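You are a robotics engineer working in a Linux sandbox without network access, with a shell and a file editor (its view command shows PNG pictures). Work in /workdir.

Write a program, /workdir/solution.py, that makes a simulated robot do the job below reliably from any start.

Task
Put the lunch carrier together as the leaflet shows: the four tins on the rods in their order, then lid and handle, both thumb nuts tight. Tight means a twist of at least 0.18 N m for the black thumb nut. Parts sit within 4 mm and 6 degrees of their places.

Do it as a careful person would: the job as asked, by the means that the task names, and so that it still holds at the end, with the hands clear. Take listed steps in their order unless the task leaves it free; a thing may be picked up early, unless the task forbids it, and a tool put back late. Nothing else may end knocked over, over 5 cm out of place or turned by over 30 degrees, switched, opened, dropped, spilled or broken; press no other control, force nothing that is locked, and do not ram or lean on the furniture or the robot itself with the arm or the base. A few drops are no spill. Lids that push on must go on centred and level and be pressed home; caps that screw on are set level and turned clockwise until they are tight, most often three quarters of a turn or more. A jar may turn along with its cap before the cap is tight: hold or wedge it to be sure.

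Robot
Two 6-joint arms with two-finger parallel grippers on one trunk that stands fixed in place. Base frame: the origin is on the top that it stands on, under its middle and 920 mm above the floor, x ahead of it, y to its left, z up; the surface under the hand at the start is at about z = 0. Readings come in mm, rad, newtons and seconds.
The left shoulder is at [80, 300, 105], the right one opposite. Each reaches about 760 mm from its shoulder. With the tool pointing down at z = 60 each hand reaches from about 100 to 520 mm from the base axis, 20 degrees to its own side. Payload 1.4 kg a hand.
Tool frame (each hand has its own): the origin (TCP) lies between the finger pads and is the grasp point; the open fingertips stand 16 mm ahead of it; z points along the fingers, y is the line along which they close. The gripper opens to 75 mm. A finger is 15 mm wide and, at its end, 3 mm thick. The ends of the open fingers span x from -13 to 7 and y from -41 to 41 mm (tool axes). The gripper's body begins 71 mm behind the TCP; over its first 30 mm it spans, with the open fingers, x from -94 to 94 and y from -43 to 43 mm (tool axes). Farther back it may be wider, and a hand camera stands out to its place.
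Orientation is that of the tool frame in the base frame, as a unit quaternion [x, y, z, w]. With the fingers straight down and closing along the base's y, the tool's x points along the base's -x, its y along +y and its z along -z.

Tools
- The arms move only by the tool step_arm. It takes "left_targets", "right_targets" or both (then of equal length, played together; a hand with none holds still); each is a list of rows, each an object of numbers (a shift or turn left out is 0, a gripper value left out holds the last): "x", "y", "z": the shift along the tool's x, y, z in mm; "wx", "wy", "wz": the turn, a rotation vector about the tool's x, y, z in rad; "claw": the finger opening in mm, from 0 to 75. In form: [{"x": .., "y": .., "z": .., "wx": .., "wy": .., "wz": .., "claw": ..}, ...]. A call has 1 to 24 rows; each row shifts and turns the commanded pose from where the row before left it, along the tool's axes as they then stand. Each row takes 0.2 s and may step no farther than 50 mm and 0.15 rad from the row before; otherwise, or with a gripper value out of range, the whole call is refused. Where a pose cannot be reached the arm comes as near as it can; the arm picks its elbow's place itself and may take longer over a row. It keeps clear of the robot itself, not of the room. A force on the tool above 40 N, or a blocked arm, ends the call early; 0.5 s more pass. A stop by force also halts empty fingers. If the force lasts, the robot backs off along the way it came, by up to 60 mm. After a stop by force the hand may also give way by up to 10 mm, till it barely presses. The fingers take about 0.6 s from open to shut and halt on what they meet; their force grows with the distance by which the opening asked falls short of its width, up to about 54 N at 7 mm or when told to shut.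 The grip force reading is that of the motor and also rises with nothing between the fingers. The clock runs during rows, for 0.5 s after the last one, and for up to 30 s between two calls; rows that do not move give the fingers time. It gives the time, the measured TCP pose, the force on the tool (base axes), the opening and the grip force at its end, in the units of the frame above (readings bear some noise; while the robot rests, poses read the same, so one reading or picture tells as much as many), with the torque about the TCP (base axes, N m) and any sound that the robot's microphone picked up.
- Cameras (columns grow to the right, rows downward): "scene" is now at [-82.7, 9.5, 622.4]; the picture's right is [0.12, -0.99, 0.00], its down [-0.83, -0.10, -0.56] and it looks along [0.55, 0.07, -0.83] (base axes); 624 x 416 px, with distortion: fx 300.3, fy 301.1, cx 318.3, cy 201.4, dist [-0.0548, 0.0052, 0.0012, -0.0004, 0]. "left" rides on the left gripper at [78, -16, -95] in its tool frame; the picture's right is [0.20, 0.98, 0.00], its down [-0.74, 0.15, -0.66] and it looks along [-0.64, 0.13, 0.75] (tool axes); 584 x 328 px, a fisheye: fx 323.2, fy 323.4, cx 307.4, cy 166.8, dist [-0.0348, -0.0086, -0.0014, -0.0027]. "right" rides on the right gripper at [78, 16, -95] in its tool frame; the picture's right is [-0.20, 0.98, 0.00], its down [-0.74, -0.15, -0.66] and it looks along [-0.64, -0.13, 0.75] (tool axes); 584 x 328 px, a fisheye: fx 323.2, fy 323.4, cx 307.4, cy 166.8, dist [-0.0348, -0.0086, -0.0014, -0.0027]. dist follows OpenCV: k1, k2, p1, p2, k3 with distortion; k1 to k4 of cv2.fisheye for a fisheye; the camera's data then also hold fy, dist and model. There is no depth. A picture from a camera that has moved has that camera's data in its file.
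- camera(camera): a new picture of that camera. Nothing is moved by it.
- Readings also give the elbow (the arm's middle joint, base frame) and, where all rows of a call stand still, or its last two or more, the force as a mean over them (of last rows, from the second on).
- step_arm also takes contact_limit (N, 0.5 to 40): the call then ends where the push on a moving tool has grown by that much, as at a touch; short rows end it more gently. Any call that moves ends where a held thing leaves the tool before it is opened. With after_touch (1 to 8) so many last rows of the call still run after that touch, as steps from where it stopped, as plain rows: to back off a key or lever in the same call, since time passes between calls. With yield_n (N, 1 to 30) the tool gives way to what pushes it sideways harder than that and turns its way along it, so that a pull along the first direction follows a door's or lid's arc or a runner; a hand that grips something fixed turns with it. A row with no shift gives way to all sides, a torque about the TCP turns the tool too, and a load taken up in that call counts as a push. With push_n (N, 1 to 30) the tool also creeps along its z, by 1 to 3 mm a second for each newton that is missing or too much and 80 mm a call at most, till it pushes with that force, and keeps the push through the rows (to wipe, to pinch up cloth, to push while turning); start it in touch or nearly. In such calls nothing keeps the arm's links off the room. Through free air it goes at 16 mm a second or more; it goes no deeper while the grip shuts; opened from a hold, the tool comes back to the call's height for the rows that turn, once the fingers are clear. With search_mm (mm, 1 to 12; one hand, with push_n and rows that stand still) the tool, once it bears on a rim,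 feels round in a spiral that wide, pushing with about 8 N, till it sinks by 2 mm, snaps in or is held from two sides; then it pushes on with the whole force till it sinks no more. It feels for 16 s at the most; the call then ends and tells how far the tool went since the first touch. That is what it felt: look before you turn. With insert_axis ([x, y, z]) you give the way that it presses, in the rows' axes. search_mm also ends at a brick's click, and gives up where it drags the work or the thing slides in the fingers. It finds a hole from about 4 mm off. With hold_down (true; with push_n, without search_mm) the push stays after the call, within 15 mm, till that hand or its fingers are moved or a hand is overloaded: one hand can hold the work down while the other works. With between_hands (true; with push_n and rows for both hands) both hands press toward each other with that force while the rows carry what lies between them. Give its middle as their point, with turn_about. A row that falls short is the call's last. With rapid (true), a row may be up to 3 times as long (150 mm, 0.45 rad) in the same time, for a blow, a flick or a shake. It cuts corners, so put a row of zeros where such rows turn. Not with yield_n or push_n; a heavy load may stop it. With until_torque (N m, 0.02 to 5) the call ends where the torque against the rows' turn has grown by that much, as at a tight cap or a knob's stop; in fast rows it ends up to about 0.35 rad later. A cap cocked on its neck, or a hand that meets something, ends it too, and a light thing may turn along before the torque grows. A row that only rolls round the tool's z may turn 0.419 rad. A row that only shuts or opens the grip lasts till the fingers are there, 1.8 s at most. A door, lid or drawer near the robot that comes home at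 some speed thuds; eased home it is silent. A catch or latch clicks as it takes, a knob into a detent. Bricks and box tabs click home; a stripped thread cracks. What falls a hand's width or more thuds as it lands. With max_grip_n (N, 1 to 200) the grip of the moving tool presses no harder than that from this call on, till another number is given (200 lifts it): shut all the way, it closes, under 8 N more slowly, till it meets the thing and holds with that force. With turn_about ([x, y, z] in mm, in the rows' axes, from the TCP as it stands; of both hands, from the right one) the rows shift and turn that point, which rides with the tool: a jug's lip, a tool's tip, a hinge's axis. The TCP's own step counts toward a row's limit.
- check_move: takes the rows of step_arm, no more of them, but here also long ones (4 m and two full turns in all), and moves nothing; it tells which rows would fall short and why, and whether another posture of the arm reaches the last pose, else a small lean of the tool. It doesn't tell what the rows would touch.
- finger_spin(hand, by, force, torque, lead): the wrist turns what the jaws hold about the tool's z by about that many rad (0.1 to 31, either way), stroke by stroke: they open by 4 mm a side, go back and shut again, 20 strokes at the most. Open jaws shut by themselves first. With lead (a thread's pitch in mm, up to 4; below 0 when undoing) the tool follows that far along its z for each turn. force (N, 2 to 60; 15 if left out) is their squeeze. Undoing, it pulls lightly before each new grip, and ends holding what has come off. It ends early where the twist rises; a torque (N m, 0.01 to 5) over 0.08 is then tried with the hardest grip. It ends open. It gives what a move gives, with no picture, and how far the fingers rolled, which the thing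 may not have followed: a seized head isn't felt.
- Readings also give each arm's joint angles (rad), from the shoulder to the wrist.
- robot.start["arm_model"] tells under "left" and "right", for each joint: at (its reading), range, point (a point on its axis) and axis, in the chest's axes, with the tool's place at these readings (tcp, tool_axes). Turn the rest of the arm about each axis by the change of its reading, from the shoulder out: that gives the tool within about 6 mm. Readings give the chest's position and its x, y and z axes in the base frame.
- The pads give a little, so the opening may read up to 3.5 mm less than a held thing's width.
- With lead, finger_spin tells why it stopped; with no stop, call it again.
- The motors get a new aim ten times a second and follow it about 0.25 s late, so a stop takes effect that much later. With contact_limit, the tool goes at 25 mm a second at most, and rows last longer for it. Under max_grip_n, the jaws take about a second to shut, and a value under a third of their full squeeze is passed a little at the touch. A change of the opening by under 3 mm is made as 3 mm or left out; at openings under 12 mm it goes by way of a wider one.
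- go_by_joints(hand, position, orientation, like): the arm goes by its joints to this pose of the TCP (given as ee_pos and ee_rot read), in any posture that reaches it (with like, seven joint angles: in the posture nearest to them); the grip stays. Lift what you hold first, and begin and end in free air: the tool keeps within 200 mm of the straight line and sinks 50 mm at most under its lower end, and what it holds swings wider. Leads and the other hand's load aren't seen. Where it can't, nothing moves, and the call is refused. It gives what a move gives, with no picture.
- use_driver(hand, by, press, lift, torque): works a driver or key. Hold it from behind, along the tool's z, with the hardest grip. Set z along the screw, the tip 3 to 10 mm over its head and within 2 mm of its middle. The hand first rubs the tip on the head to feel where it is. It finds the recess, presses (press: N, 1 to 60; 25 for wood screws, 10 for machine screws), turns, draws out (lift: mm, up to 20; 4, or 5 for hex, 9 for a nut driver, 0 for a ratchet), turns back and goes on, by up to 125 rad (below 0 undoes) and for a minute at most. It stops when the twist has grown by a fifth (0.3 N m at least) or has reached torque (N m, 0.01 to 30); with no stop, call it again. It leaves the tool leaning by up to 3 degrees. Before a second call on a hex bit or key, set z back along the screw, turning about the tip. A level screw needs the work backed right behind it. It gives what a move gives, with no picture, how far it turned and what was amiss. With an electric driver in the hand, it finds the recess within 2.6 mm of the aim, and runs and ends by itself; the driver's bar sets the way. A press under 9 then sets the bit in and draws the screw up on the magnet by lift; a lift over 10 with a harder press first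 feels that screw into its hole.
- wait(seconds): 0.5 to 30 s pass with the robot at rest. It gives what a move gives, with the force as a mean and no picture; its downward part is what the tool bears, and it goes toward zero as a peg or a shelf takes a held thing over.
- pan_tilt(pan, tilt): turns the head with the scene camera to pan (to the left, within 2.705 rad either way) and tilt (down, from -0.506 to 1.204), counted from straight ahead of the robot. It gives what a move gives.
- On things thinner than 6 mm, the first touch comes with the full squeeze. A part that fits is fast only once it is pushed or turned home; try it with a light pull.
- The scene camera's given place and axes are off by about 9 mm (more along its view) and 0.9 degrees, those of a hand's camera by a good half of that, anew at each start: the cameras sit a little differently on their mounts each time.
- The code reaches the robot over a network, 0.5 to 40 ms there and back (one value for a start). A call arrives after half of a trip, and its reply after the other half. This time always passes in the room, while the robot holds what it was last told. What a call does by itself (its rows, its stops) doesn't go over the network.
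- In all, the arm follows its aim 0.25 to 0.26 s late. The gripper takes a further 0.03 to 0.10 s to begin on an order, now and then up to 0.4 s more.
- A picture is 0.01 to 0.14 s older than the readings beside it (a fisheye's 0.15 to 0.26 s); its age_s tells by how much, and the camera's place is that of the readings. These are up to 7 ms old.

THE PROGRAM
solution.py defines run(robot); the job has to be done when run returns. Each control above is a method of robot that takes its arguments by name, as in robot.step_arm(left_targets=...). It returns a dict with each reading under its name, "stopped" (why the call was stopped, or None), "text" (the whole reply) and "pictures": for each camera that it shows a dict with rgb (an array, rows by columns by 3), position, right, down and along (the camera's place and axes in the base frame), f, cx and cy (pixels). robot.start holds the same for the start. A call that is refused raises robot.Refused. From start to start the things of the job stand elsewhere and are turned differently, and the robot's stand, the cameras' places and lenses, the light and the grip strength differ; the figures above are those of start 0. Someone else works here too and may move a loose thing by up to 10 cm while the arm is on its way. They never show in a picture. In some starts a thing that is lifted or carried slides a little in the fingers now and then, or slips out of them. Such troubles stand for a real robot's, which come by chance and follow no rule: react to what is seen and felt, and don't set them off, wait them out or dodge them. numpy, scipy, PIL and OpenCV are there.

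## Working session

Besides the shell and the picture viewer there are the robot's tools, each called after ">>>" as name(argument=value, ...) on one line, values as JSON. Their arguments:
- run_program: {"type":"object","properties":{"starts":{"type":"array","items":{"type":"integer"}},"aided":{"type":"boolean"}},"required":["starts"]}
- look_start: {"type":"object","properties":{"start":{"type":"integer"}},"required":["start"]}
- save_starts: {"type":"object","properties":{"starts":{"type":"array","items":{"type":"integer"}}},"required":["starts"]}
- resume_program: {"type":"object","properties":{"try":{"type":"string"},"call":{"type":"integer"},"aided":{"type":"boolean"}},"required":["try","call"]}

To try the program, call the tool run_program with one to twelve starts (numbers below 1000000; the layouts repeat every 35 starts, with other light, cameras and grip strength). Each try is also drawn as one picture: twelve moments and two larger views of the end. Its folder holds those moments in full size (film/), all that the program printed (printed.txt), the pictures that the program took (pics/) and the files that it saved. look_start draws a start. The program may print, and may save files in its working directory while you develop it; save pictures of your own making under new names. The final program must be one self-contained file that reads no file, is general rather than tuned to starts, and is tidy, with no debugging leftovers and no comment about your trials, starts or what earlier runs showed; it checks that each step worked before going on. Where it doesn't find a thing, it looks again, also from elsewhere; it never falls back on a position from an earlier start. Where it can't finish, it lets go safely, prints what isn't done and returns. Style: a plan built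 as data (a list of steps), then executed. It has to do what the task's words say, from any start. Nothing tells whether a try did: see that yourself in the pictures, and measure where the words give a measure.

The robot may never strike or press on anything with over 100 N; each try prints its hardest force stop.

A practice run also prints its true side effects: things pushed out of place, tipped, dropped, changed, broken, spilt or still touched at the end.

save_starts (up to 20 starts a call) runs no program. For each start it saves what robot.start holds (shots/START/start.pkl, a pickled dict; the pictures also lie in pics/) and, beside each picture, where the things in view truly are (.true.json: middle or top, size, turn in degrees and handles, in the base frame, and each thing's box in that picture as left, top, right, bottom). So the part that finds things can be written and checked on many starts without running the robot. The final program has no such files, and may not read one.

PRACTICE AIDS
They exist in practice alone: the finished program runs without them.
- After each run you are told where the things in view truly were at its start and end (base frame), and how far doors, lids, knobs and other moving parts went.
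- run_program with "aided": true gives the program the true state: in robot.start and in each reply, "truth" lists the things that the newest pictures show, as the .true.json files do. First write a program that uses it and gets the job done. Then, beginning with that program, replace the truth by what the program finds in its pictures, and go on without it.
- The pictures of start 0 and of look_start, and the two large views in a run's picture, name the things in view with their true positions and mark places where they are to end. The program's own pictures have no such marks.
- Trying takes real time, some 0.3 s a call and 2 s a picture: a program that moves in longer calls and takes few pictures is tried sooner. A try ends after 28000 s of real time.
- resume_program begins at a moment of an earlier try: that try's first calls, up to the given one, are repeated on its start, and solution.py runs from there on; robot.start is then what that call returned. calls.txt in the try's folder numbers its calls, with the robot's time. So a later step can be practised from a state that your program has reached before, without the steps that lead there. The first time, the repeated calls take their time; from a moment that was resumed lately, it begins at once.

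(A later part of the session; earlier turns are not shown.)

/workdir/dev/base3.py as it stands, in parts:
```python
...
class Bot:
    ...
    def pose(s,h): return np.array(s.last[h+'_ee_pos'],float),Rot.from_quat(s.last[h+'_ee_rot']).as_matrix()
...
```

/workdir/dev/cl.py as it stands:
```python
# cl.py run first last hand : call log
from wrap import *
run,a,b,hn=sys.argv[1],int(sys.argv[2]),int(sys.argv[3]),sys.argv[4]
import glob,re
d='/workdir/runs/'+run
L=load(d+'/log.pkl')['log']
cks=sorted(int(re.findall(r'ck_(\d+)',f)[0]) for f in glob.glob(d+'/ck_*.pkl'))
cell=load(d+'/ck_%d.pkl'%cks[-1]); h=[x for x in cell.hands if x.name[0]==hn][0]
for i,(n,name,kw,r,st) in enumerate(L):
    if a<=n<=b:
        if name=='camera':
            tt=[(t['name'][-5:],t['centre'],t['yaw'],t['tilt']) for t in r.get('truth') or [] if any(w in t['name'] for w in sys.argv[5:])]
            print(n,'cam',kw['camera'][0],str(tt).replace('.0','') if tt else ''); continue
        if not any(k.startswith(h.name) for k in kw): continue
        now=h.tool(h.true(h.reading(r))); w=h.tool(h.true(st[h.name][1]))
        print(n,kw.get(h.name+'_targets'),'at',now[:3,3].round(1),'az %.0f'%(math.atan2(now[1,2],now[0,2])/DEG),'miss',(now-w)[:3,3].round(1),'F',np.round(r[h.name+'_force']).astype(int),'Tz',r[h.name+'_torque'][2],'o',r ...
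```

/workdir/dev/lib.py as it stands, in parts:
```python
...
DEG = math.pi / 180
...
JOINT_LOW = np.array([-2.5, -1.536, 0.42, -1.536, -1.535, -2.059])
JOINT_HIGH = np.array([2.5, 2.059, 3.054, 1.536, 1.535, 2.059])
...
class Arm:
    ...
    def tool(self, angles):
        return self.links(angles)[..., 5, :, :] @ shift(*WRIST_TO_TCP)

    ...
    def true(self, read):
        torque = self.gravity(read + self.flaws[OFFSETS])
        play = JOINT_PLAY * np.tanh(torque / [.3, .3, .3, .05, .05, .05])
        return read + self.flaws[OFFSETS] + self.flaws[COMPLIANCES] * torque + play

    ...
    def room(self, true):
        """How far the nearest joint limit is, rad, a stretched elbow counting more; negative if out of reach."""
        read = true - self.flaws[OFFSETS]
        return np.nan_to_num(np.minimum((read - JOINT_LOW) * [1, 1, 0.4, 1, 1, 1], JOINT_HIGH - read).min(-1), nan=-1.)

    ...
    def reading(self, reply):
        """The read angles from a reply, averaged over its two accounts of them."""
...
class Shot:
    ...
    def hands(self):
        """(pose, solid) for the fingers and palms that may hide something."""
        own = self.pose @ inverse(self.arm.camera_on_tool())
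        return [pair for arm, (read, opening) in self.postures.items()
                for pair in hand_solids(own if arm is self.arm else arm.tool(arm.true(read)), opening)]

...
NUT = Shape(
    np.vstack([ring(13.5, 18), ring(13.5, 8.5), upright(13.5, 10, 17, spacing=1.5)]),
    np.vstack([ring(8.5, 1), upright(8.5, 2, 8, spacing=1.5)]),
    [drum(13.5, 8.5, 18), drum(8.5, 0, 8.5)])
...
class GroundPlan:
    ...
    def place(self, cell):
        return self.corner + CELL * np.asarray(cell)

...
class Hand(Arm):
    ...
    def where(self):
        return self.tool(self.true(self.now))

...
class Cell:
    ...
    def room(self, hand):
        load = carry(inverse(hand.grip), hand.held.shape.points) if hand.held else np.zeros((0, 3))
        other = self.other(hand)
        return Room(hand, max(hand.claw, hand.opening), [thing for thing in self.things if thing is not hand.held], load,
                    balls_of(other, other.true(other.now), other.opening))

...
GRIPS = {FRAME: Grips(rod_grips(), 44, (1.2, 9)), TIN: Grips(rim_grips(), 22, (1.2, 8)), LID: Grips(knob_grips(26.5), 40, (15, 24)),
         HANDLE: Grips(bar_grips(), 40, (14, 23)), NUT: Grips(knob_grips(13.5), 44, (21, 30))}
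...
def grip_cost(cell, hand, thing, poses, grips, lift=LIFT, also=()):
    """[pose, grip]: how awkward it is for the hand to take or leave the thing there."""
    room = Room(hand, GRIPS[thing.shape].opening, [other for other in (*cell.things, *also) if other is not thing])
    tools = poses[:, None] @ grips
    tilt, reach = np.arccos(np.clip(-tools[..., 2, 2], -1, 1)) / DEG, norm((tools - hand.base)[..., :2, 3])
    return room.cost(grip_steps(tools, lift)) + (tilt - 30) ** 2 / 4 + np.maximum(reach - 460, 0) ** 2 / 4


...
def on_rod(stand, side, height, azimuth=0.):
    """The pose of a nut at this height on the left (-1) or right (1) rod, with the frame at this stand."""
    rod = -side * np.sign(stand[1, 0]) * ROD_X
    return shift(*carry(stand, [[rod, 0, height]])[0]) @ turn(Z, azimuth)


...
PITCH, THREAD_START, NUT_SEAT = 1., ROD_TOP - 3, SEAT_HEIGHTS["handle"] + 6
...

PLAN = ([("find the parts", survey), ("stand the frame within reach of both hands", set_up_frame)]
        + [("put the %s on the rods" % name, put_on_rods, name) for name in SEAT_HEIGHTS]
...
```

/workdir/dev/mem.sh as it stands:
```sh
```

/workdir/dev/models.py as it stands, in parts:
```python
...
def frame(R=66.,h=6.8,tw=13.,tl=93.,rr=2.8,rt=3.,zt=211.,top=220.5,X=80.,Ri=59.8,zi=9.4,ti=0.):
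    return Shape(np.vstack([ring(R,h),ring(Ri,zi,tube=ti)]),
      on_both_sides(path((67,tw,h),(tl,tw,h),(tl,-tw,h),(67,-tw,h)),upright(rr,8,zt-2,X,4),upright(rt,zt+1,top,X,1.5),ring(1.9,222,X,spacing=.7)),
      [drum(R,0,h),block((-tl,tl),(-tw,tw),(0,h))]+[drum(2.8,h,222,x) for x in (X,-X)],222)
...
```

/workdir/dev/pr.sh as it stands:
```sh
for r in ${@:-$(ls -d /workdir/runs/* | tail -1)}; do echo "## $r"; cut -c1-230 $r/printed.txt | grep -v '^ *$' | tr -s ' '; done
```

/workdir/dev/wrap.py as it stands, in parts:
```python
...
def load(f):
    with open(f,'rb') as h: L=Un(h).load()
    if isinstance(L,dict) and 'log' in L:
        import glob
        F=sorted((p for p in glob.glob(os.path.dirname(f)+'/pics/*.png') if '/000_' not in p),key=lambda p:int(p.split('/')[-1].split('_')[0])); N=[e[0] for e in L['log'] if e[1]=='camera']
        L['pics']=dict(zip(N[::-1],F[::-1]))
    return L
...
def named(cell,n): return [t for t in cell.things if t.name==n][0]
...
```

>>> run_program(starts=[1,8,10,55,27,33,3,12,24], aided=true)

```text
start 1: the program ran to its end; ended at 1404 s after 635 calls; force stops 0; side effects: lc nut1 is still touched; picture: runs/025_start1/film.png
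truly, at the start (base frame, mm): lunch carrier frame middle [359.0, 202.0, 111.0], turned -85.0 degrees; blue bean tin middle [523.0, 622.0, 30.0], turned -73.0 degrees; white rice tin middle [268.0, -139.0, 30.0], turned -92.0 degrees; red stew tin middle [315.0, 563.0, 30.0], turned -76.0 degrees; green salad tin middle [454.0, 467.0, 30.0], turned -74.0 degrees; lunch carrier lid middle [448.0, -138.0, 20.0], turned -87.0 degrees; carrying handle middle [432.0, 27.0, 36.0], turned 0.0 degrees; black thumb nut middle [292.0, 39.0, 13.0], turned 90.0 degrees; black thumb nut middle [242.0, -20.0, 13.0], turned 90.0 degrees; carrier parts tray middle [368.0, -79.0, 7.0], turned -90.0 degrees; food tin tray middle [437.0, 530.0, 7.0], turned -74.0 degrees; leaflet middle [731.0, -48.0, 133.0], turned -105.0 degrees
truly, at the end (base frame, mm): lunch carrier frame middle [359.0, 203.0, 111.0], turned -85.0 degrees; blue bean tin middle [360.0, 202.0, 32.0], turned -86.0 degrees; white rice tin middle [361.0, 202.0, 79.0], turned -85.0 degrees; red stew tin middle [360.0, 203.0, 126.0], turned -85.0 degrees; green salad tin middle [360.0, 202.0, 173.0], turned -85.0 degrees; lunch carrier lid middle [361.0, 203.0, 210.0], turned -85.0 degrees; carrying handle middle [360.0, 202.0, 240.0], turned -85.0 degrees; black thumb nut middle [352.0, 282.0, 228.0], turned 90.0 degrees; black thumb nut middle [363.0, 123.0, 241.0], turned 40.0 degrees; carrier parts tray middle [368.0, -79.0, 7.0], turned -90.0 degrees; food tin tray middle [437.0, 530.0, 7.0], turned -74.0 degrees; leaflet middle [731.0, -48.0, 133.0], turned -105.0 degrees
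truly, parts that move: brown carton left top flap turns from 90 (shut) to 0 (open) degrees: 0 at the start, 0 to 0 on the way, 0 at the end; brown carton left wall turns from 90 (shut) to 0 (open) degrees: 2 at the start, 2 to 2 on the way, 2 at the end
: the right arm can't reach there
Could not let go: the right arm can't reach there
While putting back: the right arm can't reach there
Could not let go: the right arm can't reach there
While putting back: the right arm can't reach there
Could not let go: the right arm can't reach there
While putting back: the right arm can't reach there
Could not let go: the right arm can't reach there
NOT DONE

start 8: the program ran to its end; ended at 3079 s after 1468 calls; force stops 0; side effects: none; picture: runs/025_start8/film.png
truly, at the start (base frame, mm): lunch carrier frame middle [358.0, 242.0, 111.0], turned 141.0 degrees; blue bean tin middle [410.0, 611.0, 30.0], turned -109.0 degrees; white rice tin middle [230.0, -121.0, 30.0], turned -92.0 degrees; red stew tin middle [207.0, 685.0, 30.0], turned -112.0 degrees; green salad tin middle [264.0, 526.0, 30.0], turned -110.0 degrees; lunch carrier lid middle [410.0, -118.0, 20.0], turned -86.0 degrees; carrying handle middle [392.0, 47.0, 36.0], turned 1.0 degrees; black thumb nut middle [252.0, 57.0, 13.0], turned 91.0 degrees; black thumb nut middle [203.0, -2.0, 13.0], turned 91.0 degrees; carrier parts tray middle [329.0, -59.0, 7.0], turned -89.0 degrees; leaflet middle [651.0, -118.0, 133.0], turned -97.0 degrees; food tin tray middle [286.0, 587.0, 7.0], turned -110.0 degrees; red tape gun middle [244.0, -701.0, 29.0], turned 10.0 degrees
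truly, at the end (base frame, mm): lunch carrier frame middle [357.0, 260.0, 111.0], turned 73.0 degrees; blue bean tin middle [356.0, 260.0, 32.0], turned -107.0 degrees; white rice tin middle [356.0, 260.0, 79.0], turned -107.0 degrees; red stew tin middle [356.0, 260.0, 126.0], turned 73.0 degrees; green salad tin middle [356.0, 261.0, 173.0], turned 73.0 degrees; lunch carrier lid middle [356.0, 261.0, 209.0], turned 73.0 degrees; carrying handle middle [356.0, 261.0, 239.0], turned 73.0 degrees; black thumb nut middle [381.0, 336.0, 222.0], turned 12.0 degrees; black thumb nut middle [333.0, 184.0, 222.0], turned 113.0 degrees; food tin tray middle [286.0, 587.0, 7.0], turned -110.0 degrees; red tape gun middle [244.0, -701.0, 29.0], turned 10.0 degrees
truly, parts that move: brown carton left wall turns from 90 (shut) to 0 (open) degrees: 2 at the start, 2 to 2 on the way, 2 at the end; brown carton left top flap turns from 90 (shut) to 0 (open) degrees: 0 at the start, 0 to 0 on the way, 0 at the end; brown carton left bottom flap turns from 90 (shut) to 0 (open) degrees: 0 at the start, 0 to 0 on the way, 0 at the end; brown carton front top flap turns from 90 (shut) to 0 (open) degrees: 0 at the start, 0 to 0 on the way, 0 at the end
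32 222 y25 t0) (320 232 269 y134 t1) (345 176 222 y124 t0) (383 114 212 y178 t0) (296 85 246 y-142 t0)
  S [1458] lim 0.22 l 6:40 15:44 | r 4:38 12:46 -> loose []
Done: tighten both nuts
== checkpoint 1458 tighten both nuts t=3053 real=5338 cpu=555 mem=622
Done: take the hands clear
== checkpoint 1468 take the hands clear t=3079 real=5356 cpu=559 mem=622
base [np.float64(0.09), np.float64(0.08)]

start 10: the program ran to its end; ended at 2963 s after 1406 calls; force stops 0; side effects: none; picture: runs/025_start10/film.png
truly, at the start (base frame, mm): lunch carrier frame middle [345.0, 215.0, 111.0], turned -95.0 degrees; blue bean tin middle [477.0, 619.0, 30.0], turned -80.0 degrees; white rice tin middle [289.0, -153.0, 30.0], turned -93.0 degrees; red stew tin middle [264.0, 584.0, 30.0], turned -83.0 degrees; green salad tin middle [391.0, 473.0, 30.0], turned -81.0 degrees; lunch carrier lid middle [469.0, -155.0, 20.0], turned -88.0 degrees; carrying handle middle [456.0, 10.0, 36.0], turned -1.0 degrees; black thumb nut middle [316.0, 25.0, 13.0], turned 89.0 degrees; black thumb nut middle [265.0, -33.0, 13.0], turned 89.0 degrees; carrier parts tray middle [390.0, -94.0, 7.0], turned -91.0 degrees; food tin tray middle [381.0, 537.0, 7.0], turned -81.0 degrees; leaflet middle [694.0, -92.0, 133.0], turned -88.0 degrees
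truly, at the end (base frame, mm): lunch carrier frame middle [342.0, 191.0, 111.0], turned -83.0 degrees; blue bean tin middle [342.0, 190.0, 32.0], turned 97.0 degrees; white rice tin middle [343.0, 190.0, 79.0], turned -84.0 degrees; red stew tin middle [342.0, 192.0, 126.0], turned 97.0 degrees; green salad tin middle [343.0, 192.0, 173.0], turned -83.0 degrees; lunch carrier lid middle [343.0, 191.0, 209.0], turned 96.0 degrees; carrying handle middle [343.0, 190.0, 239.0], turned 96.0 degrees; black thumb nut middle [333.0, 271.0, 222.0], turned -63.0 degrees; black thumb nut middle [351.0, 112.0, 222.0], turned -76.0 degrees; food tin tray middle [381.0, 537.0, 7.0], turned -81.0 degrees; red tape gun middle [294.0, -751.0, 29.0], turned 10.0 degrees
truly, parts that move: brown carton left top flap turns from 90 (shut) to 0 (open) degrees: 0 at the start, 0 to 0 on the way, 0 at the end; brown carton left wall turns from 90 (shut) to 0 (open) degrees: 2 at the start, 2 to 2 on the way, 2 at the end
.2 off[-3.   2.6] o25.8 yaw 100.6 TRUE (331 272 222 y-45 t0) (382 206 305 y84 t0) (360 115 222 y-59 t0)
  S [1397] lim 0.22 l 9:32 18:42 | r 6:43 16:44 -> loose []
Done: tighten both nuts
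== checkpoint 1397 tighten both nuts t=2939 real=5284 cpu=440 mem=653
Done: take the hands clear
== checkpoint 1406 take the hands clear t=2963 real=5300 cpu=443 mem=653
base [np.float64(0.1), np.float64(0.11)]

start 55: the program ran to its end; ended at 3421 s after 1730 calls; force stops 0; side effects: none; picture: runs/025_start55/film.png
truly, at the start (base frame, mm): lunch carrier frame middle [285.0, 223.0, 111.0], turned 166.0 degrees; blue bean tin middle [409.0, 602.0, 30.0], turned -93.0 degrees; white rice tin middle [210.0, -127.0, 30.0], turned -90.0 degrees; red stew tin middle [194.0, 620.0, 30.0], turned -97.0 degrees; green salad tin middle [290.0, 481.0, 30.0], turned -95.0 degrees; lunch carrier lid middle [390.0, -119.0, 20.0], turned -85.0 degrees; carrying handle middle [368.0, 45.0, 36.0], turned 2.0 degrees; black thumb nut middle [228.0, 52.0, 13.0], turned 92.0 degrees; black thumb nut middle [180.0, -8.0, 13.0], turned 92.0 degrees; carrier parts tray middle [308.0, -63.0, 7.0], turned -88.0 degrees; leaflet middle [685.0, -81.0, 133.0], turned -96.0 degrees; food tin tray middle [296.0, 546.0, 7.0], turned -95.0 degrees; red tape gun middle [244.0, -701.0, 29.0], turned 10.0 degrees
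truly, at the end (base frame, mm): lunch carrier frame middle [366.0, 271.0, 111.0], turned -131.0 degrees; blue bean tin middle [367.0, 272.0, 32.0], turned 49.0 degrees; white rice tin middle [366.0, 270.0, 79.0], turned -132.0 degrees; red stew tin middle [366.0, 270.0, 126.0], turned -131.0 degrees; green salad tin middle [367.0, 271.0, 173.0], turned -131.0 degrees; lunch carrier lid middle [367.0, 272.0, 209.0], turned -131.0 degrees; carrying handle middle [366.0, 270.0, 239.0], turned 49.0 degrees; black thumb nut middle [419.0, 331.0, 222.0], turned -40.0 degrees; black thumb nut middle [314.0, 211.0, 222.0], turned 69.0 degrees; food tin tray middle [296.0, 546.0, 7.0], turned -95.0 degrees; red tape gun middle [244.0, -701.0, 29.0], turned 10.0 degrees
truly, parts that move: brown carton left wall turns from 90 (shut) to 0 (open) degrees: 2 at the start, 2 to 2 on the way, 2 at the end; brown carton left top flap turns from 90 (shut) to 0 (open) degrees: 0 at the start, 0 to 0 on the way, 0 at the end; brown carton left bottom flap turns from 90 (shut) to 0 (open) degrees: 0 at the start, 0 to 0 on the way, 0 at the end; brown carton front top flap turns from 90 (shut) to 0 (open) degrees: 0 at the start, 0 to 0 on the way, 0 at the end
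9 TRUE (418 333 222 y-38 t0) (396 293 344 y-175 t0) (314 211 222 y74 t0) (306 90 215 y-139 t0)
  S [1720] lim 0.22 l 4:38 9:32 | r 3:9 8:6 13:31 17:40 -> loose []
Done: tighten both nuts
== checkpoint 1720 tighten both nuts t=3397 real=6189 cpu=460 mem=646
Done: take the hands clear
== checkpoint 1730 take the hands clear t=3421 real=6207 cpu=462 mem=646
base [np.float64(0.07), np.float64(0.14)]

start 27: the program ran to its end; ended at 2450 s after 1111 calls; force stops 0; side effects: none; picture: runs/025_start27/film.png
truly, at the start (base frame, mm): lunch carrier frame middle [336.0, 95.0, 111.0], turned -172.0 degrees; blue bean tin middle [521.0, 518.0, 30.0], turned -78.0 degrees; white rice tin middle [261.0, -259.0, 30.0], turned -88.0 degrees; red stew tin middle [309.0, 477.0, 30.0], turned -81.0 degrees; green salad tin middle [440.0, 370.0, 30.0], turned -79.0 degrees; lunch carrier lid middle [441.0, -244.0, 20.0], turned -82.0 degrees; carrying handle middle [412.0, -81.0, 36.0], turned 5.0 degrees; black thumb nut middle [272.0, -79.0, 13.0], turned 95.0 degrees; black thumb nut middle [227.0, -141.0, 13.0], turned 95.0 degrees; carrier parts tray middle [356.0, -191.0, 7.0], turned -85.0 degrees; food tin tray middle [427.0, 433.0, 7.0], turned -79.0 degrees; leaflet middle [686.0, -217.0, 133.0], turned -89.0 degrees
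truly, at the end (base frame, mm): lunch carrier frame middle [341.0, 110.0, 111.0], turned -92.0 degrees; blue bean tin middle [341.0, 110.0, 32.0], turned -92.0 degrees; white rice tin middle [341.0, 108.0, 79.0], turned -92.0 degrees; red stew tin middle [341.0, 108.0, 126.0], turned -92.0 degrees; green salad tin middle [341.0, 110.0, 173.0], turned -93.0 degrees; lunch carrier lid middle [340.0, 109.0, 209.0], turned 88.0 degrees; carrying handle middle [341.0, 108.0, 239.0], turned 88.0 degrees; black thumb nut middle [344.0, 190.0, 222.0], turned 26.0 degrees; black thumb nut middle [338.0, 30.0, 222.0], turned -103.0 degrees; food tin tray middle [427.0, 433.0, 7.0], turned -79.0 degrees; red tape gun middle [294.0, -801.0, 29.0], turned 10.0 degrees; carrier parts tray middle [356.0, -191.0, 7.0], turned -85.0 degrees
-2.00 b-1.2 off[-3.7  2.9] o25.5 yaw 89.3 TRUE (343 192 222 y44 t0) (280 62 287 y130 t1) (343 32 222 y-98 t0)
  S [1101] lim 0.22 l 9:37 18:33 | r 6:53 -> loose []
Done: tighten both nuts
== checkpoint 1101 tighten both nuts t=2422 real=4533 cpu=339 mem=634
Done: take the hands clear
== checkpoint 1111 take the hands clear t=2450 real=4555 cpu=345 mem=634
base [np.float64(0.12), np.float64(0.1)]

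start 33: the program ran to its end; ended at 2512 s after 1172 calls; force stops 0; side effects: none; picture: runs/025_start33/film.png
truly, at the start (base frame, mm): lunch carrier frame middle [391.0, 105.0, 111.0], turned -27.0 degrees; blue bean tin middle [456.0, 498.0, 30.0], turned -92.0 degrees; white rice tin middle [248.0, -254.0, 30.0], turned -91.0 degrees; red stew tin middle [240.0, 508.0, 30.0], turned -95.0 degrees; green salad tin middle [341.0, 373.0, 30.0], turned -93.0 degrees; lunch carrier lid middle [428.0, -248.0, 20.0], turned -85.0 degrees; carrying handle middle [407.0, -83.0, 36.0], turned 2.0 degrees; black thumb nut middle [267.0, -75.0, 13.0], turned 92.0 degrees; black thumb nut middle [219.0, -135.0, 13.0], turned 92.0 degrees; carrier parts tray middle [346.0, -191.0, 7.0], turned -88.0 degrees; food tin tray middle [345.0, 438.0, 7.0], turned -93.0 degrees; leaflet middle [709.0, -167.0, 133.0], turned -90.0 degrees
truly, at the end (base frame, mm): lunch carrier frame middle [379.0, 112.0, 111.0], turned -84.0 degrees; blue bean tin middle [379.0, 112.0, 32.0], turned -83.0 degrees; white rice tin middle [380.0, 112.0, 79.0], turned -84.0 degrees; red stew tin middle [379.0, 112.0, 126.0], turned 96.0 degrees; green salad tin middle [378.0, 112.0, 173.0], turned -84.0 degrees; lunch carrier lid middle [378.0, 114.0, 209.0], turned 96.0 degrees; carrying handle middle [380.0, 112.0, 239.0], turned -84.0 degrees; black thumb nut middle [371.0, 192.0, 222.0], turned -33.0 degrees; black thumb nut middle [387.0, 33.0, 222.0], turned -89.0 degrees; food tin tray middle [345.0, 438.0, 7.0], turned -93.0 degrees; carrier parts tray middle [346.0, -191.0, 7.0], turned -88.0 degrees
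[-6.2 -0.4] o25.8 yaw 96.7 TRUE (372 191 222 y-16 t0) (321 141 309 y115 t0) (393 32 222 y-75 t0)
  S [1162] lim 0.22 l 8:40 17:23 | r 6:18 15:38 25:33 -> loose []
Done: tighten both nuts
== checkpoint 1162 tighten both nuts t=2475 real=4576 cpu=346 mem=654
Done: take the hands clear
== checkpoint 1172 take the hands clear t=2512 real=4610 cpu=361 mem=654
base [np.float64(0.11), np.float64(0.11)]

start 3: the program ran to its end; ended at 2283 s after 985 calls; force stops 0; side effects: none; picture: runs/025_start3/film.png
truly, at the start (base frame, mm): lunch carrier frame middle [400.0, 87.0, 111.0], turned -151.0 degrees; blue bean tin middle [486.0, 464.0, 30.0], turned -100.0 degrees; white rice tin middle [312.0, -276.0, 30.0], turned -93.0 degrees; red stew tin middle [274.0, 504.0, 30.0], turned -103.0 degrees; green salad tin middle [355.0, 356.0, 30.0], turned -101.0 degrees; lunch carrier lid middle [492.0, -277.0, 20.0], turned -87.0 degrees; carrying handle middle [478.0, -112.0, 36.0], turned 0.0 degrees; black thumb nut middle [338.0, -98.0, 13.0], turned 90.0 degrees; black thumb nut middle [288.0, -156.0, 13.0], turned 90.0 degrees; carrier parts tray middle [412.0, -217.0, 7.0], turned -90.0 degrees; food tin tray middle [367.0, 420.0, 7.0], turned -101.0 degrees; leaflet middle [736.0, -169.0, 133.0], turned -85.0 degrees
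truly, at the end (base frame, mm): lunch carrier frame middle [348.0, 97.0, 111.0], turned -108.0 degrees; blue bean tin middle [347.0, 97.0, 32.0], turned -108.0 degrees; white rice tin middle [348.0, 96.0, 79.0], turned -109.0 degrees; red stew tin middle [348.0, 96.0, 126.0], turned -107.0 degrees; green salad tin middle [349.0, 96.0, 173.0], turned -109.0 degrees; lunch carrier lid middle [348.0, 97.0, 215.0], turned -107.0 degrees; carrying handle middle [478.0, -112.0, 36.0], turned 0.0 degrees; black thumb nut middle [338.0, -98.0, 13.0], turned 90.0 degrees; black thumb nut middle [288.0, -156.0, 13.0], turned 90.0 degrees; food tin tray middle [367.0, 420.0, 7.0], turned -101.0 degrees
 
   fit#117 [985] tray (412.3 -222.9 -0.5 yaw 89.10 tilt 0.00) moved [ 0.  -0.  -0.1] [ 0.2 -0.7 -0.2] sup 0.92 0.00 0.91  
   fit#118 [985] tray (374.3 416.3 0.1 yaw 78.72 tilt 0.00) moved [ 0.  -0.   0.2] [-1.   0.5  0.7] sup 0.87 0.00 0.87  
Could not put the lid on the rods: not found: green tin
== checkpoint 985 put the lid on the rods t=2283 real=2530 cpu=438 mem=635
Done: let go
NOT DONE

start 12: the program ran to its end; ended at 2480 s after 1102 calls; force stops 0; side effects: none; picture: runs/025_start12/film.png
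truly, at the start (base frame, mm): lunch carrier frame middle [347.0, 106.0, 111.0], turned 11.0 degrees; blue bean tin middle [459.0, 501.0, 30.0], turned -81.0 degrees; white rice tin middle [277.0, -244.0, 30.0], turned -96.0 degrees; red stew tin middle [246.0, 471.0, 30.0], turned -84.0 degrees; green salad tin middle [371.0, 358.0, 30.0], turned -82.0 degrees; lunch carrier lid middle [456.0, -254.0, 20.0], turned -90.0 degrees; carrying handle middle [450.0, -88.0, 36.0], turned -3.0 degrees; black thumb nut middle [311.0, -68.0, 13.0], turned 87.0 degrees; black thumb nut middle [258.0, -123.0, 13.0], turned 87.0 degrees; carrier parts tray middle [380.0, -189.0, 7.0], turned -93.0 degrees; food tin tray middle [362.0, 422.0, 7.0], turned -82.0 degrees; leaflet middle [741.0, -237.0, 133.0], turned -81.0 degrees
truly, at the end (base frame, mm): lunch carrier frame middle [357.0, 110.0, 111.0], turned 93.0 degrees; blue bean tin middle [358.0, 111.0, 32.0], turned -87.0 degrees; white rice tin middle [357.0, 110.0, 79.0], turned -87.0 degrees; red stew tin middle [358.0, 110.0, 126.0], turned 93.0 degrees; green salad tin middle [358.0, 109.0, 173.0], turned -88.0 degrees; lunch carrier lid middle [358.0, 109.0, 209.0], turned -87.0 degrees; carrying handle middle [358.0, 109.0, 239.0], turned -87.0 degrees; black thumb nut middle [353.0, 190.0, 222.0], turned -55.0 degrees; black thumb nut middle [361.0, 30.0, 222.0], turned -93.0 degrees; food tin tray middle [362.0, 422.0, 7.0], turned -82.0 degrees
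f[-7.3  0.8] o25.5 yaw 97.2 TRUE (353 187 222 y-52 t0) (379 76 339 y108 t0) (370 27 222 y-75 t0)
  S [1094] lim 0.22 l 8:41 16:59 | r 6:18 14:36 24:46 -> loose []
Done: tighten both nuts
== checkpoint 1094 tighten both nuts t=2456 real=4769 cpu=381 mem=656
Done: take the hands clear
== checkpoint 1102 take the hands clear t=2480 real=4790 cpu=387 mem=656
base [np.float64(0.14), np.float64(0.13)]

start 24: the program ran to its end; ended at 1983 s after 825 calls; force stops 0; side effects: none; picture: runs/025_start24/film.png
truly, at the start (base frame, mm): lunch carrier frame middle [432.0, 107.0, 111.0], turned -88.0 degrees; blue bean tin middle [534.0, 469.0, 30.0], turned -87.0 degrees; white rice tin middle [247.0, -265.0, 30.0], turned -87.0 degrees; red stew tin middle [318.0, 464.0, 30.0], turned -91.0 degrees; green salad tin middle [429.0, 336.0, 30.0], turned -89.0 degrees; lunch carrier lid middle [426.0, -248.0, 20.0], turned -81.0 degrees; carrying handle middle [396.0, -85.0, 36.0], turned 6.0 degrees; black thumb nut middle [255.0, -85.0, 13.0], turned 96.0 degrees; black thumb nut middle [211.0, -148.0, 13.0], turned 96.0 degrees; food tin tray middle [428.0, 401.0, 7.0], turned -89.0 degrees; carrier parts tray middle [341.0, -196.0, 7.0], turned -84.0 degrees; leaflet middle [705.0, -236.0, 133.0], turned -97.0 degrees
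truly, at the end (base frame, mm): lunch carrier frame middle [432.0, 107.0, 111.0], turned -88.0 degrees; blue bean tin middle [431.0, 106.0, 32.0], turned -88.0 degrees; white rice tin middle [432.0, 106.0, 79.0], turned -89.0 degrees; red stew tin middle [433.0, 106.0, 126.0], turned -88.0 degrees; green salad tin middle [427.0, 264.0, 37.0], turned -110.0 degrees; lunch carrier lid middle [426.0, -248.0, 20.0], turned -81.0 degrees; carrying handle middle [396.0, -85.0, 36.0], turned 6.0 degrees; black thumb nut middle [255.0, -85.0, 13.0], turned 96.0 degrees; black thumb nut middle [211.0, -148.0, 13.0], turned 96.0 degrees; food tin tray middle [428.0, 401.0, 7.0], turned -89.0 degrees; carrier parts tray middle [341.0, -196.0, 7.0], turned -84.0 degrees
ray (421.0 402.1 -0.9 yaw 91.47 tilt 0.00) moved [ 0.  -0.  -0.1] [ 0.2  0.5 -0.1] sup 0.89 0.00 0.89  
   fit#102 [825] green tin (428.3 103.5 147.9 yaw 91.16 tilt 0.00) moved [ 0.   0.  -0.8] [ 1.3 -3.1 -0.7] sup 0.20 0.23 0.21 NO 
Could not put the green tin on the rods: not found: green tin
== checkpoint 825 put the green tin on the rods t=1983 real=2313 cpu=420 mem=719
Done: let go
NOT DONE
```

```bash
cd /workdir; pkill -f mem.sh; awk 'NR%12==1' /tmp/mem.log | tr '\n' ';'; sort -k2 -n /tmp/mem.log | tail -1; for r in runs/025*; do echo "## $r"; grep -aE "^Could|^While|checkpoint [0-9]+ [a-rt-z]|checkpoint [0-9]+ sta|^turners|leant|ramm" $r/printed.txt | sed 's/== checkpoint //; s/put the //; s/ on the rods//; s/ t=.*//; s/within reach of both hands//; s/Could not/!!/' | tr -s ' ' | cut -c1-130 | uniq | tr '\n' ';'; echo; done
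```

```text
00:48:31 319 0.81 1.01 0.78 1/126 7918 1;01:00:32 2364 2.79 4.70 3.44 3/173 8094 19;01:12:32 2406 2.95 2.71 2.87 1/173 8183 19;01:24:33 2455 2.10 2.48 2.61 1/168 8282 17;01:36:34 1737 0.35 0.74 1.59 3/159 8389 13;01:48:34 1805 0.15 0.25 0.84 1/157 8474 13;02:00:34 1806 0.01 0.10 0.44 5/156 8561 13;02:12:35 1139 0.00 0.06 0.24 2/141 8675 7;02:24:35 597 0.00 0.04 0.13 2/130 8779 3;02:36:35 372 0.01 0.02 0.07 1/127 8994 1;02:48:35 330 0.01 0.01 0.02 1/125 9078 1;03:00:36 321 0.02 0.01 0.00 2/125 9162 1;00:55:31 2977 11.07 7.40 3.54 11/172 8056 19
## runs/025_start1
65 find the parts;65 stand the frame ;124 blue tin;185 white tin;241 red tin;296 green tin;368 lid;!! handle: no clear way for the left arm;511 handle;552 start the left nut;!! start the right nut: the right arm can't reach there;While putting back: the right arm can't reach there;!! start the right nut: the right arm can't reach there;While putting back: the right arm can't reach there;!! start the right nut: the right arm can't reach there;While putting back: the right arm can't reach there;!! start the right nut: the right arm can't reach there;635 start the right nut;While putting back: the right arm can't reach there;!! let go: the right arm can't reach there;While putting back: the right arm can't reach there;!! let go: the right arm can't reach there;While putting back: the right arm can't reach there;!! let go: the right arm can't reach there;While putting back: the right arm can't reach there;!! let go: the right arm can't reach there;
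## runs/025_start10
64 find the parts;220 stand the frame ;330 blue tin;395 white tin;573 red tin;639 green tin;719 lid;!! handle: no clear way for the left arm;927 handle;970 start the left nut;1042 start the right nut;turners [('left', 55, -2, 60), ('right', 85, 92, 60)];1397 tighten both nuts;1406 take the hands clear;
## runs/025_start12
64 find the parts;219 stand the frame ;274 blue tin;364 white tin;423 red tin;478 green tin;!! lid: the lid is not where it was;624 lid;701 handle;738 start the left nut;783 start the right nut;turners [('left', 65, 3, 80), ('right', 85, 98, 80)];1094 tighten both nuts;1102 take the hands clear;
## runs/025_start24
64 find the parts;64 stand the frame ;123 blue tin;210 white tin;264 red tin;!! green tin: the left arm stopped on its way: stopped in row 5 (left hand): the held thing left the tool; the commanded pose is n;While putting back: the fingers don't hold the green tin;!! green tin: the green tin and the rods are not where they should be;While putting back: the green tin is not where it was put;!! green tin: not found: green tin;825 green tin;
## runs/025_start27
64 find the parts;223 stand the frame ;281 blue tin;394 white tin;469 red tin;525 green tin;607 lid;683 handle;725 start the left nut;768 start the right nut;turners [('left', 65, -2, 75), ('right', 85, 92, 75)];1101 tighten both nuts;1111 take the hands clear;
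## runs/025_start3
64 find the parts;140 stand the frame ;202 blue tin;260 white tin;319 red tin;372 green tin;!! lid: the lid is not where it was put;!! lid: not found: lid;!! lid: not found: green tin, lid;!! lid: not found: green tin;985 lid;
## runs/025_start33
64 find the parts;219 stand the frame ;290 blue tin;376 white tin;433 red tin;521 green tin;!! lid: the fingers don't hold the lid;684 lid;765 handle;809 start the left nut;856 start the right nut;turners [('left', 75, 13, 90), ('right', 85, 103, 90)];1162 tighten both nuts;1172 take the hands clear;
## runs/025_start55
64 find the parts;372 stand the frame ;450 blue tin;567 white tin;622 red tin;715 green tin;816 lid;!! handle: the fingers don't hold the handle;983 handle;1023 start the left nut;1066 start the right nut;turners [('left', 75, -8, 50), ('right', 85, 77, 50)];turners [('left', 75, -12, 45), ('right', 85, 77, 45)];turners [('left', 75, -22, 35), ('right', 85, 75, 35)];turners [('left', 85, -22, 25), ('right', 85, 70, 25)];turners [('left', 75, -32, 20), ('right', 85, 70, 20)];1720 tighten both nuts;1730 take the hands clear;
## runs/025_start8
64 find the parts;217 stand the frame ;305 blue tin;387 white tin;446 red tin;506 green tin;596 lid;!! handle: no clear way for the left arm;767 handle;!! start the left nut: the right hand finds no place to look from;900 start the left nut;944 start the right nut;turners [('left', 65, -18, 35), ('right', 85, 75, 35)];1458 tighten both nuts;1468 take the hands clear;
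```

```bash
cd /workdir; export OMP_NUM_THREADS=1; bash dev/pr.sh runs/025_start1 | sed -n '/start the left nut t=/,$p' | cut -c1-190 | head -24; python3 dev/cl.py 025_start1 560 635 r nut | tail -45 | cut -c1-190
```

```text
== checkpoint 552 start the left nut t=1240 real=1730 cpu=299 mem=642
 fit#60 [555] second nut (250.4 -17.7 3.7 yaw -0.00 tilt 0.08) moved [0.1 0. 0. ] [-1.1 0.3 -0.4] sup 0.57 0.65 0.59 
 fit#61 [558] second nut (249.7 -17.1 3.5 yaw -0.02 tilt 0.31) moved [ 0.2 -0. -0. ] [-0.7 0.6 -0.1] sup 0.60 0.54 0.59 
 fit#62 [574] second nut (369.5 123.4 242.7 yaw 65.60 tilt 0.46) moved [-0.4 0.1 0. ] [-1. -1.6 1.1] sup 0.53 0.52 0.52 [-0.2 4.3 17.4]
 fit#62 [574] frame (366.7 203.7 3.3 yaw 95.02 tilt 0.00) moved [-0. 0. 0.4] [ 0.5 -0.4 -0.4] sup 0.28 0.62 0.61 
 fit#63 [581] second nut (373.8 126.2 229.9 yaw 65.41 tilt 1.78) moved [1.4 1. 0. ] [ 0.3 2.2 -0.8] sup 0.48 0.62 0.54 [1.6 2. 5.3]
 fit#63 [581] frame (368.2 204.4 2.6 yaw 95.59 tilt 0.00) moved [-0. 0. 0.6] [ 1.4 0.8 -0.7] sup 0.23 0.61 0.59 
 fit#64 [599] second nut (376.8 123.8 230.3 yaw 65.04 tilt 2.24) moved [-1.3 -1.6 0. ] [0.1 0.6 1. ] sup 0.56 0.57 0.57 [-0.9 -1.3 4.6]
 fit#64 [599] frame (367.5 204.1 3.6 yaw 95.64 tilt 0.00) moved [-0. 0. 0.] [-0.6 -0.3 1. ] sup 0.18 0.58 0.57 
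 fit#65 [619] second nut (375.8 125.2 231.4 yaw 64.86 tilt 2.27) moved [2.3 0. 0. ] [ 1. -0.6 -1.4] sup 0.52 0.58 0.55 [-0.4 -0.6 6.2]
 fit#65 [619] frame (367.5 205.2 3.1 yaw 95.51 tilt 0.00) moved [-0. 0. -0.1] [-0. 1. -0.5] sup 0.19 0.59 0.58 
Could not start the right nut: the right arm can't reach there
While putting back: the right arm can't reach there
Could not start the right nut: the right arm can't reach there
While putting back: the right arm can't reach there
Could not start the right nut: the right arm can't reach there
While putting back: the right arm can't reach there
Could not start the right nut: the right arm can't reach there
== checkpoint 635 start the right nut t=1404 real=1945 cpu=318 mem=642
While putting back: the right arm can't reach there
Could not let go: the right arm can't reach there
While putting back: the right arm can't reach there
Could not let go: the right arm can't reach there
While putting back: the right arm can't reach there
582 4 at [374.2 118.2 247.6] az 64 miss [ 0.5 -0.8  0.6] F [0 0 1] Tz -0.02 o 26.0 
583 2 at [373.9 119.1 248. ] az 63 miss [0.2 0.1 1.1] F [-4 -5 -5] Tz 0.09 o 26.0 
584 5 at [375.5 121.5 241.5] az 63 miss [1.8 2.6 3.1] F [5 5 7] Tz 0.04 o 26.0 
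585 15 at [372.2 122.9 240.9] az 39 miss [0.8 2.4 4. ] F [2 2 6] Tz 0.08 o 26.0 
586 7 at [370.9 121.5 245.1] az 39 miss [-1.3 -1.4 -3.8] F [ 0  0 -1] Tz 0.08 o 26.0 
587 5 at [370.9 121.4 254.7] az 38 miss [-0.  -0.1  0.5] F [-5 -9 -6] Tz 0.09 o 26.0 
588 12 at [373.  119.7 256. ] az 64 miss [-0.7  0.7  0.6] F [-5 -4 -4] Tz -0.07 o 26.0 
589 3 at [374.3 119.7 248.4] az 64 miss [-0.7  0.7 -2. ] F [8 8 6] Tz -0.03 o 26.0 
590 2 at [376.8 118.3 250.2] az 63 miss [ 1.7 -0.7 -0.2] F [-1 -1 -2] Tz 0.02 o 26.0 
591 2 at [373.8 117.7 246.5] az 64 miss [-1.3 -1.3 -4. ] F [6 8 6] Tz -0.1 o 26.0 
592 2 at [375.8 119.  253.1] az 63 miss [0.7 0.  2.7] F [-4 -3 -3] Tz 0.02 o 26.0 
593 2 at [375.2 118.5 249.2] az 64 miss [ 0.1 -0.5 -1.2] F [4 3 4] Tz 0.04 o 26.0 
594 cam l [('b nut', [352, 282, 228], 90, 0), ('b nut', [367, 122, 238], 66, 2)]
596 cam l [('b nut', [352, 282, 228], 90, 0), ('b nut', [367, 122, 236], 66, 2)]
598 cam l [('b nut', [352, 282, 228], 90, 0), ('b nut', [367, 121, 237], 66, 2)]
599 cam r [('b nut', [352, 282, 228], 90, 0), ('b nut', [367, 121, 237], 66, 2)]
600 5 at [374.9 118.8 247.9] az 66 miss [-0.   1.1  1.1] F [8 8 5] Tz 0.02 o 26.0 
601 2 at [373.7 117.4 246.5] az 66 miss [-1.2 -0.3 -0.3] F [7 8 6] Tz -0.04 o 26.0 
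602 2 at [375. 118. 250.] az 66 miss [0.1 0.3 3.2] F [-3 -4 -4] Tz -0.07 o 26.0 
603 2 at [375.1 117.2 244.6] az 65 miss [ 0.1 -0.5 -2.2] F [5 5 4] Tz 0.09 o 26.0 
604 2 at [374.3 117.8 248.2] az 66 miss [-0.6  0.1  1.4] F [-6 -6 -7] Tz -0.09 o 26.0 
605 2 at [374.9 117.4 246.6] az 65 miss [-0.  -0.3 -0.1] F [2 2 3] Tz -0.11 o 26.0 
606 5 at [376.1 119.1 241.7] az 65 miss [1.2 1.4 3.4] F [6 6 7] Tz -0.14 o 26.0 
607 15 at [373.7 121.2 240.5] az 41 miss [1.5 2.1 3.7] F [-6 -9 -4] Tz 0.11 o 26.0 
608 7 at [373.6 122.  247.8] az 42 miss [-0.1  0.8 -0.7] F [3 2 2] Tz 0.04 o 26.0 
609 6 at [373.3 122.6 258. ] az 42 miss [-0.3  0.5  1.1] F [-6 -8 -7] Tz 0.01 o 26.0 
610 12 at [375.1 117.8 256.2] az 65 miss [0.2 0.1 0.9] F [-4 -3 -2] Tz -0.1 o 26.0 
611 4 at [373.6 118.7 249. ] az 65 miss [ 1.1  0.1 -1.3] F [6 6 4] Tz 0.08 o 26.0 
612 2 at [373.1 119.3 249.5] az 65 miss [ 0.6  0.7 -0.8] F [ 2  0 -3] Tz 0.06 o 26.0 
613 cam l [('b nut', [352, 282, 228], 90, 0), ('b nut', [367, 122, 238], 65, 1)]
616 cam l [('b nut', [352, 282, 228], 90, 0), ('b nut', [367, 122, 239], 65, 0)]
618 cam l [('b nut', [352, 282, 228], 90, 0), ('b nut', [366, 122, 239], 65, 0)]
619 cam r [('b nut', [352, 282, 228], 90, 0), ('b nut', [366, 122, 239], 65, 0)]
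620 5 at [372.  120.2 250.5] az 65 miss [ 0.7 -0.8  2.6] F [ 0 -1  1] Tz -0.03 o 26.0 
621 2 at [370.5 120.5 247. ] az 65 miss [-0.7 -0.5 -0.9] F [2 2 2] Tz 0.03 o 26.0 
622 2 at [370.3 120.4 246.3] az 64 miss [-0.9 -0.5 -1.7] F [2 2 3] Tz 0.12 o 26.0 
623 2 at [370.3 121.1 248.2] az 65 miss [-0.9  0.2  0.3] F [-3 -4 -2] Tz -0.06 o 26.0 
624 2 at [372.2 122.2 249.6] az 64 miss [0.9 1.2 1.6] F [-5 -6 -5] Tz -0.02 o 26.0 
625 2 at [371.5 122.9 248.2] az 65 miss [0.3 2.  0.2] F [2 1 0] Tz -0.09 o 26.0 
626 2 at [372.  120.6 245.8] az 64 miss [ 0.8 -0.3 -2.1] F [7 8 6] Tz -0.01 o 26.0 
627 2 at [371.  121.  246.2] az 65 miss [-0.2  0.  -1.7] F [6 8 5] Tz -0.05 o 26.0 
628 2 at [371.1 120.7 247.3] az 65 miss [-0.2 -0.3 -0.7] F [-2 -3 -5] Tz 0.1 o 26.0 
629 5 at [371.4 120.7 242.5] az 64 miss [ 0.2 -0.3  3. ] F [6 6 7] Tz 0.04 o 26.0 
630 15 at [369.  122.9 241.6] az 40 miss [-0.2  0.2  3.6] F [-6 -8 -7] Tz 0.12 o 26.0 
631 7 at [367.3 122.2 252.1] az 40 miss [-1.7 -0.7  2.5] F [-5 -7 -5] Tz 0.03 o 26.0 
```

```bash
cd /workdir; export OMP_NUM_THREADS=1; cat > dev/t48.py <<'EOF'
from wrap import *
run=sys.argv[1]; L=load(f'runs/{run}/log.pkl')['log']; cell=load(f'runs/{run}/ck_{sys.argv[2]}.pkl'); h=cell.hands[1]
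for n,name,kw,r,st in L:
    if n in (584,585,587,588,630,631,632,633,634,635) and name!='camera':
        q=h.reading(r); w=st['right'][1]; T=h.tool(h.true(q))
        print(n,kw,'q',(q/DEG).round(0),'w',(w/DEG).round(0),'tcp',T[:3,3].round(),'tilt %.0f'%(math.acos(-T[2,2])/DEG),'room %.1f'%(h.room(h.true(w))/DEG))
print(JOINT_LOW/DEG,JOINT_HIGH/DEG)
cell=load(f'runs/{run}/ck_552.pkl'); nut=cell.named('second nut'); grips=GRIPS[NUT].poses; place=on_rod(cell.frame.pose,1,THREAD_START)
for hand in cell.hands:
    costs=grip_cost(cell,hand,nut,place[None],grips,18).reshape(24,-1); print(hand.name); print(np.where(np.isfinite(costs),costs,-1).round().astype(int).T)
    print('here',grip_cost(cell,hand,nut,nut.pose[None],grips)[0].reshape(24,-1).min(0))
EOF
python3 dev/t48.py 025_start1 552
```

```text
584 {'right_targets': 5} q [ 50.  32.  45.  60.  10. -13.] w [ 50.  32.  45.  61.  10. -13.] tcp [375. 122. 242.] tilt 47 room 8.6
585 {'right_targets': 15} q [ 55.  32.  45.  60. -11.   8.] w [ 55.  33.  44.  62. -11.   8.] tcp [372. 123. 241.] tilt 47 room 8.3
587 {'right_targets': 5} q [ 55.  36.  36.  67. -12.   8.] w [ 55.  36.  35.  67. -12.   8.] tcp [371. 121. 255.] tilt 47 room 4.7
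588 {'right_targets': 12} q [ 50.  36.  34.  68.  10. -13.] w [ 50.  37.  34.  68.  10. -13.] tcp [373. 120. 256.] tilt 46 room 4.0
630 {'right_targets': 15} q [ 55.  36.  37.  67. -10.  10.] w [ 55.  36.  38.  67. -10.   9.] tcp [369. 123. 242.] tilt 44 room 5.7
631 {'right_targets': 7} q [ 55.  39.  29.  72. -10.  10.] w [ 55.  39.  30.  71. -10.  10.] tcp [367. 122. 252.] tilt 44 room 2.6
632 {'left_targets': 1} q [ 55.  39.  29.  72. -10.  10.] w [ 55.  39.  30.  71. -10.  10.] tcp [367. 122. 252.] tilt 44 room 2.6
633 {'left_targets': 2} q [ 55.  39.  29.  72. -10.  10.] w [ 55.  39.  30.  71. -10.  10.] tcp [367. 122. 252.] tilt 44 room 2.6
634 {'left_targets': 24} q [ 55.  39.  29.  72. -10.  10.] w [ 55.  39.  30.  71. -10.  10.] tcp [367. 122. 252.] tilt 44 room 2.6
635 {'left_targets': 10} q [ 55.  39.  29.  72. -10.  10.] w [ 55.  39.  30.  71. -10.  10.] tcp [367. 122. 252.] tilt 44 room 2.6
[-143.24  -88.01   24.06  -88.01  -87.95 -117.97] [143.24 117.97 174.98  88.01  87.95 117.97]
left
[[ -1  -1  -1  -1  -1  -1  -1  -1  -1  -1  -1  -1  -1  -1  -1  -1  -1  -1  -1  -1  -1  -1  -1  -1]
 [ -1  -1  -1  -1  -1  -1  -1  -1  -1  -1  -1  -1  -1  -1  -1  -1  -1  -1  -1  -1  -1  -1  -1  -1]
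 [ -1  -1  -1  -1  -1  -1  -1  -1  -1  -1  -1  -1  -1  -1  -1  -1  -1  -1  -1  -1  -1  -1  -1  -1]
 [ -1 592  -1  -1  -1  -1  -1  -1  -1  -1  -1  -1  -1  -1  -1  -1  -1  -1  -1  -1  -1  -1  -1  -1]]
here [643.88 655.2  679.86 717.77]
right
[[  -1   -1   -1   -1   -1   -1   -1   -1   -1   -1   -1   -1   -1   -1   -1   -1   -1   -1   -1   -1   -1   -1   -1   -1]
 [  -1   -1   -1   -1   -1   -1   -1   -1   -1   -1   -1   -1   -1   -1   -1   -1   -1   -1   -1   -1   -1   -1   -1   -1]
 [  -1   -1   -1   -1   -1   -1   -1   -1   -1   -1   -1   -1   -1   -1   -1   -1   -1   -1   -1   -1   -1   -1   -1   -1]
 [  -1   -1   -1 1617 1553   -1   -1   -1   -1   -1   -1   -1   -1   -1   -1   -1   -1   -1   -1   -1   -1   -1   -1   -1]]
here [643.88 655.2  679.86 717.77]
```

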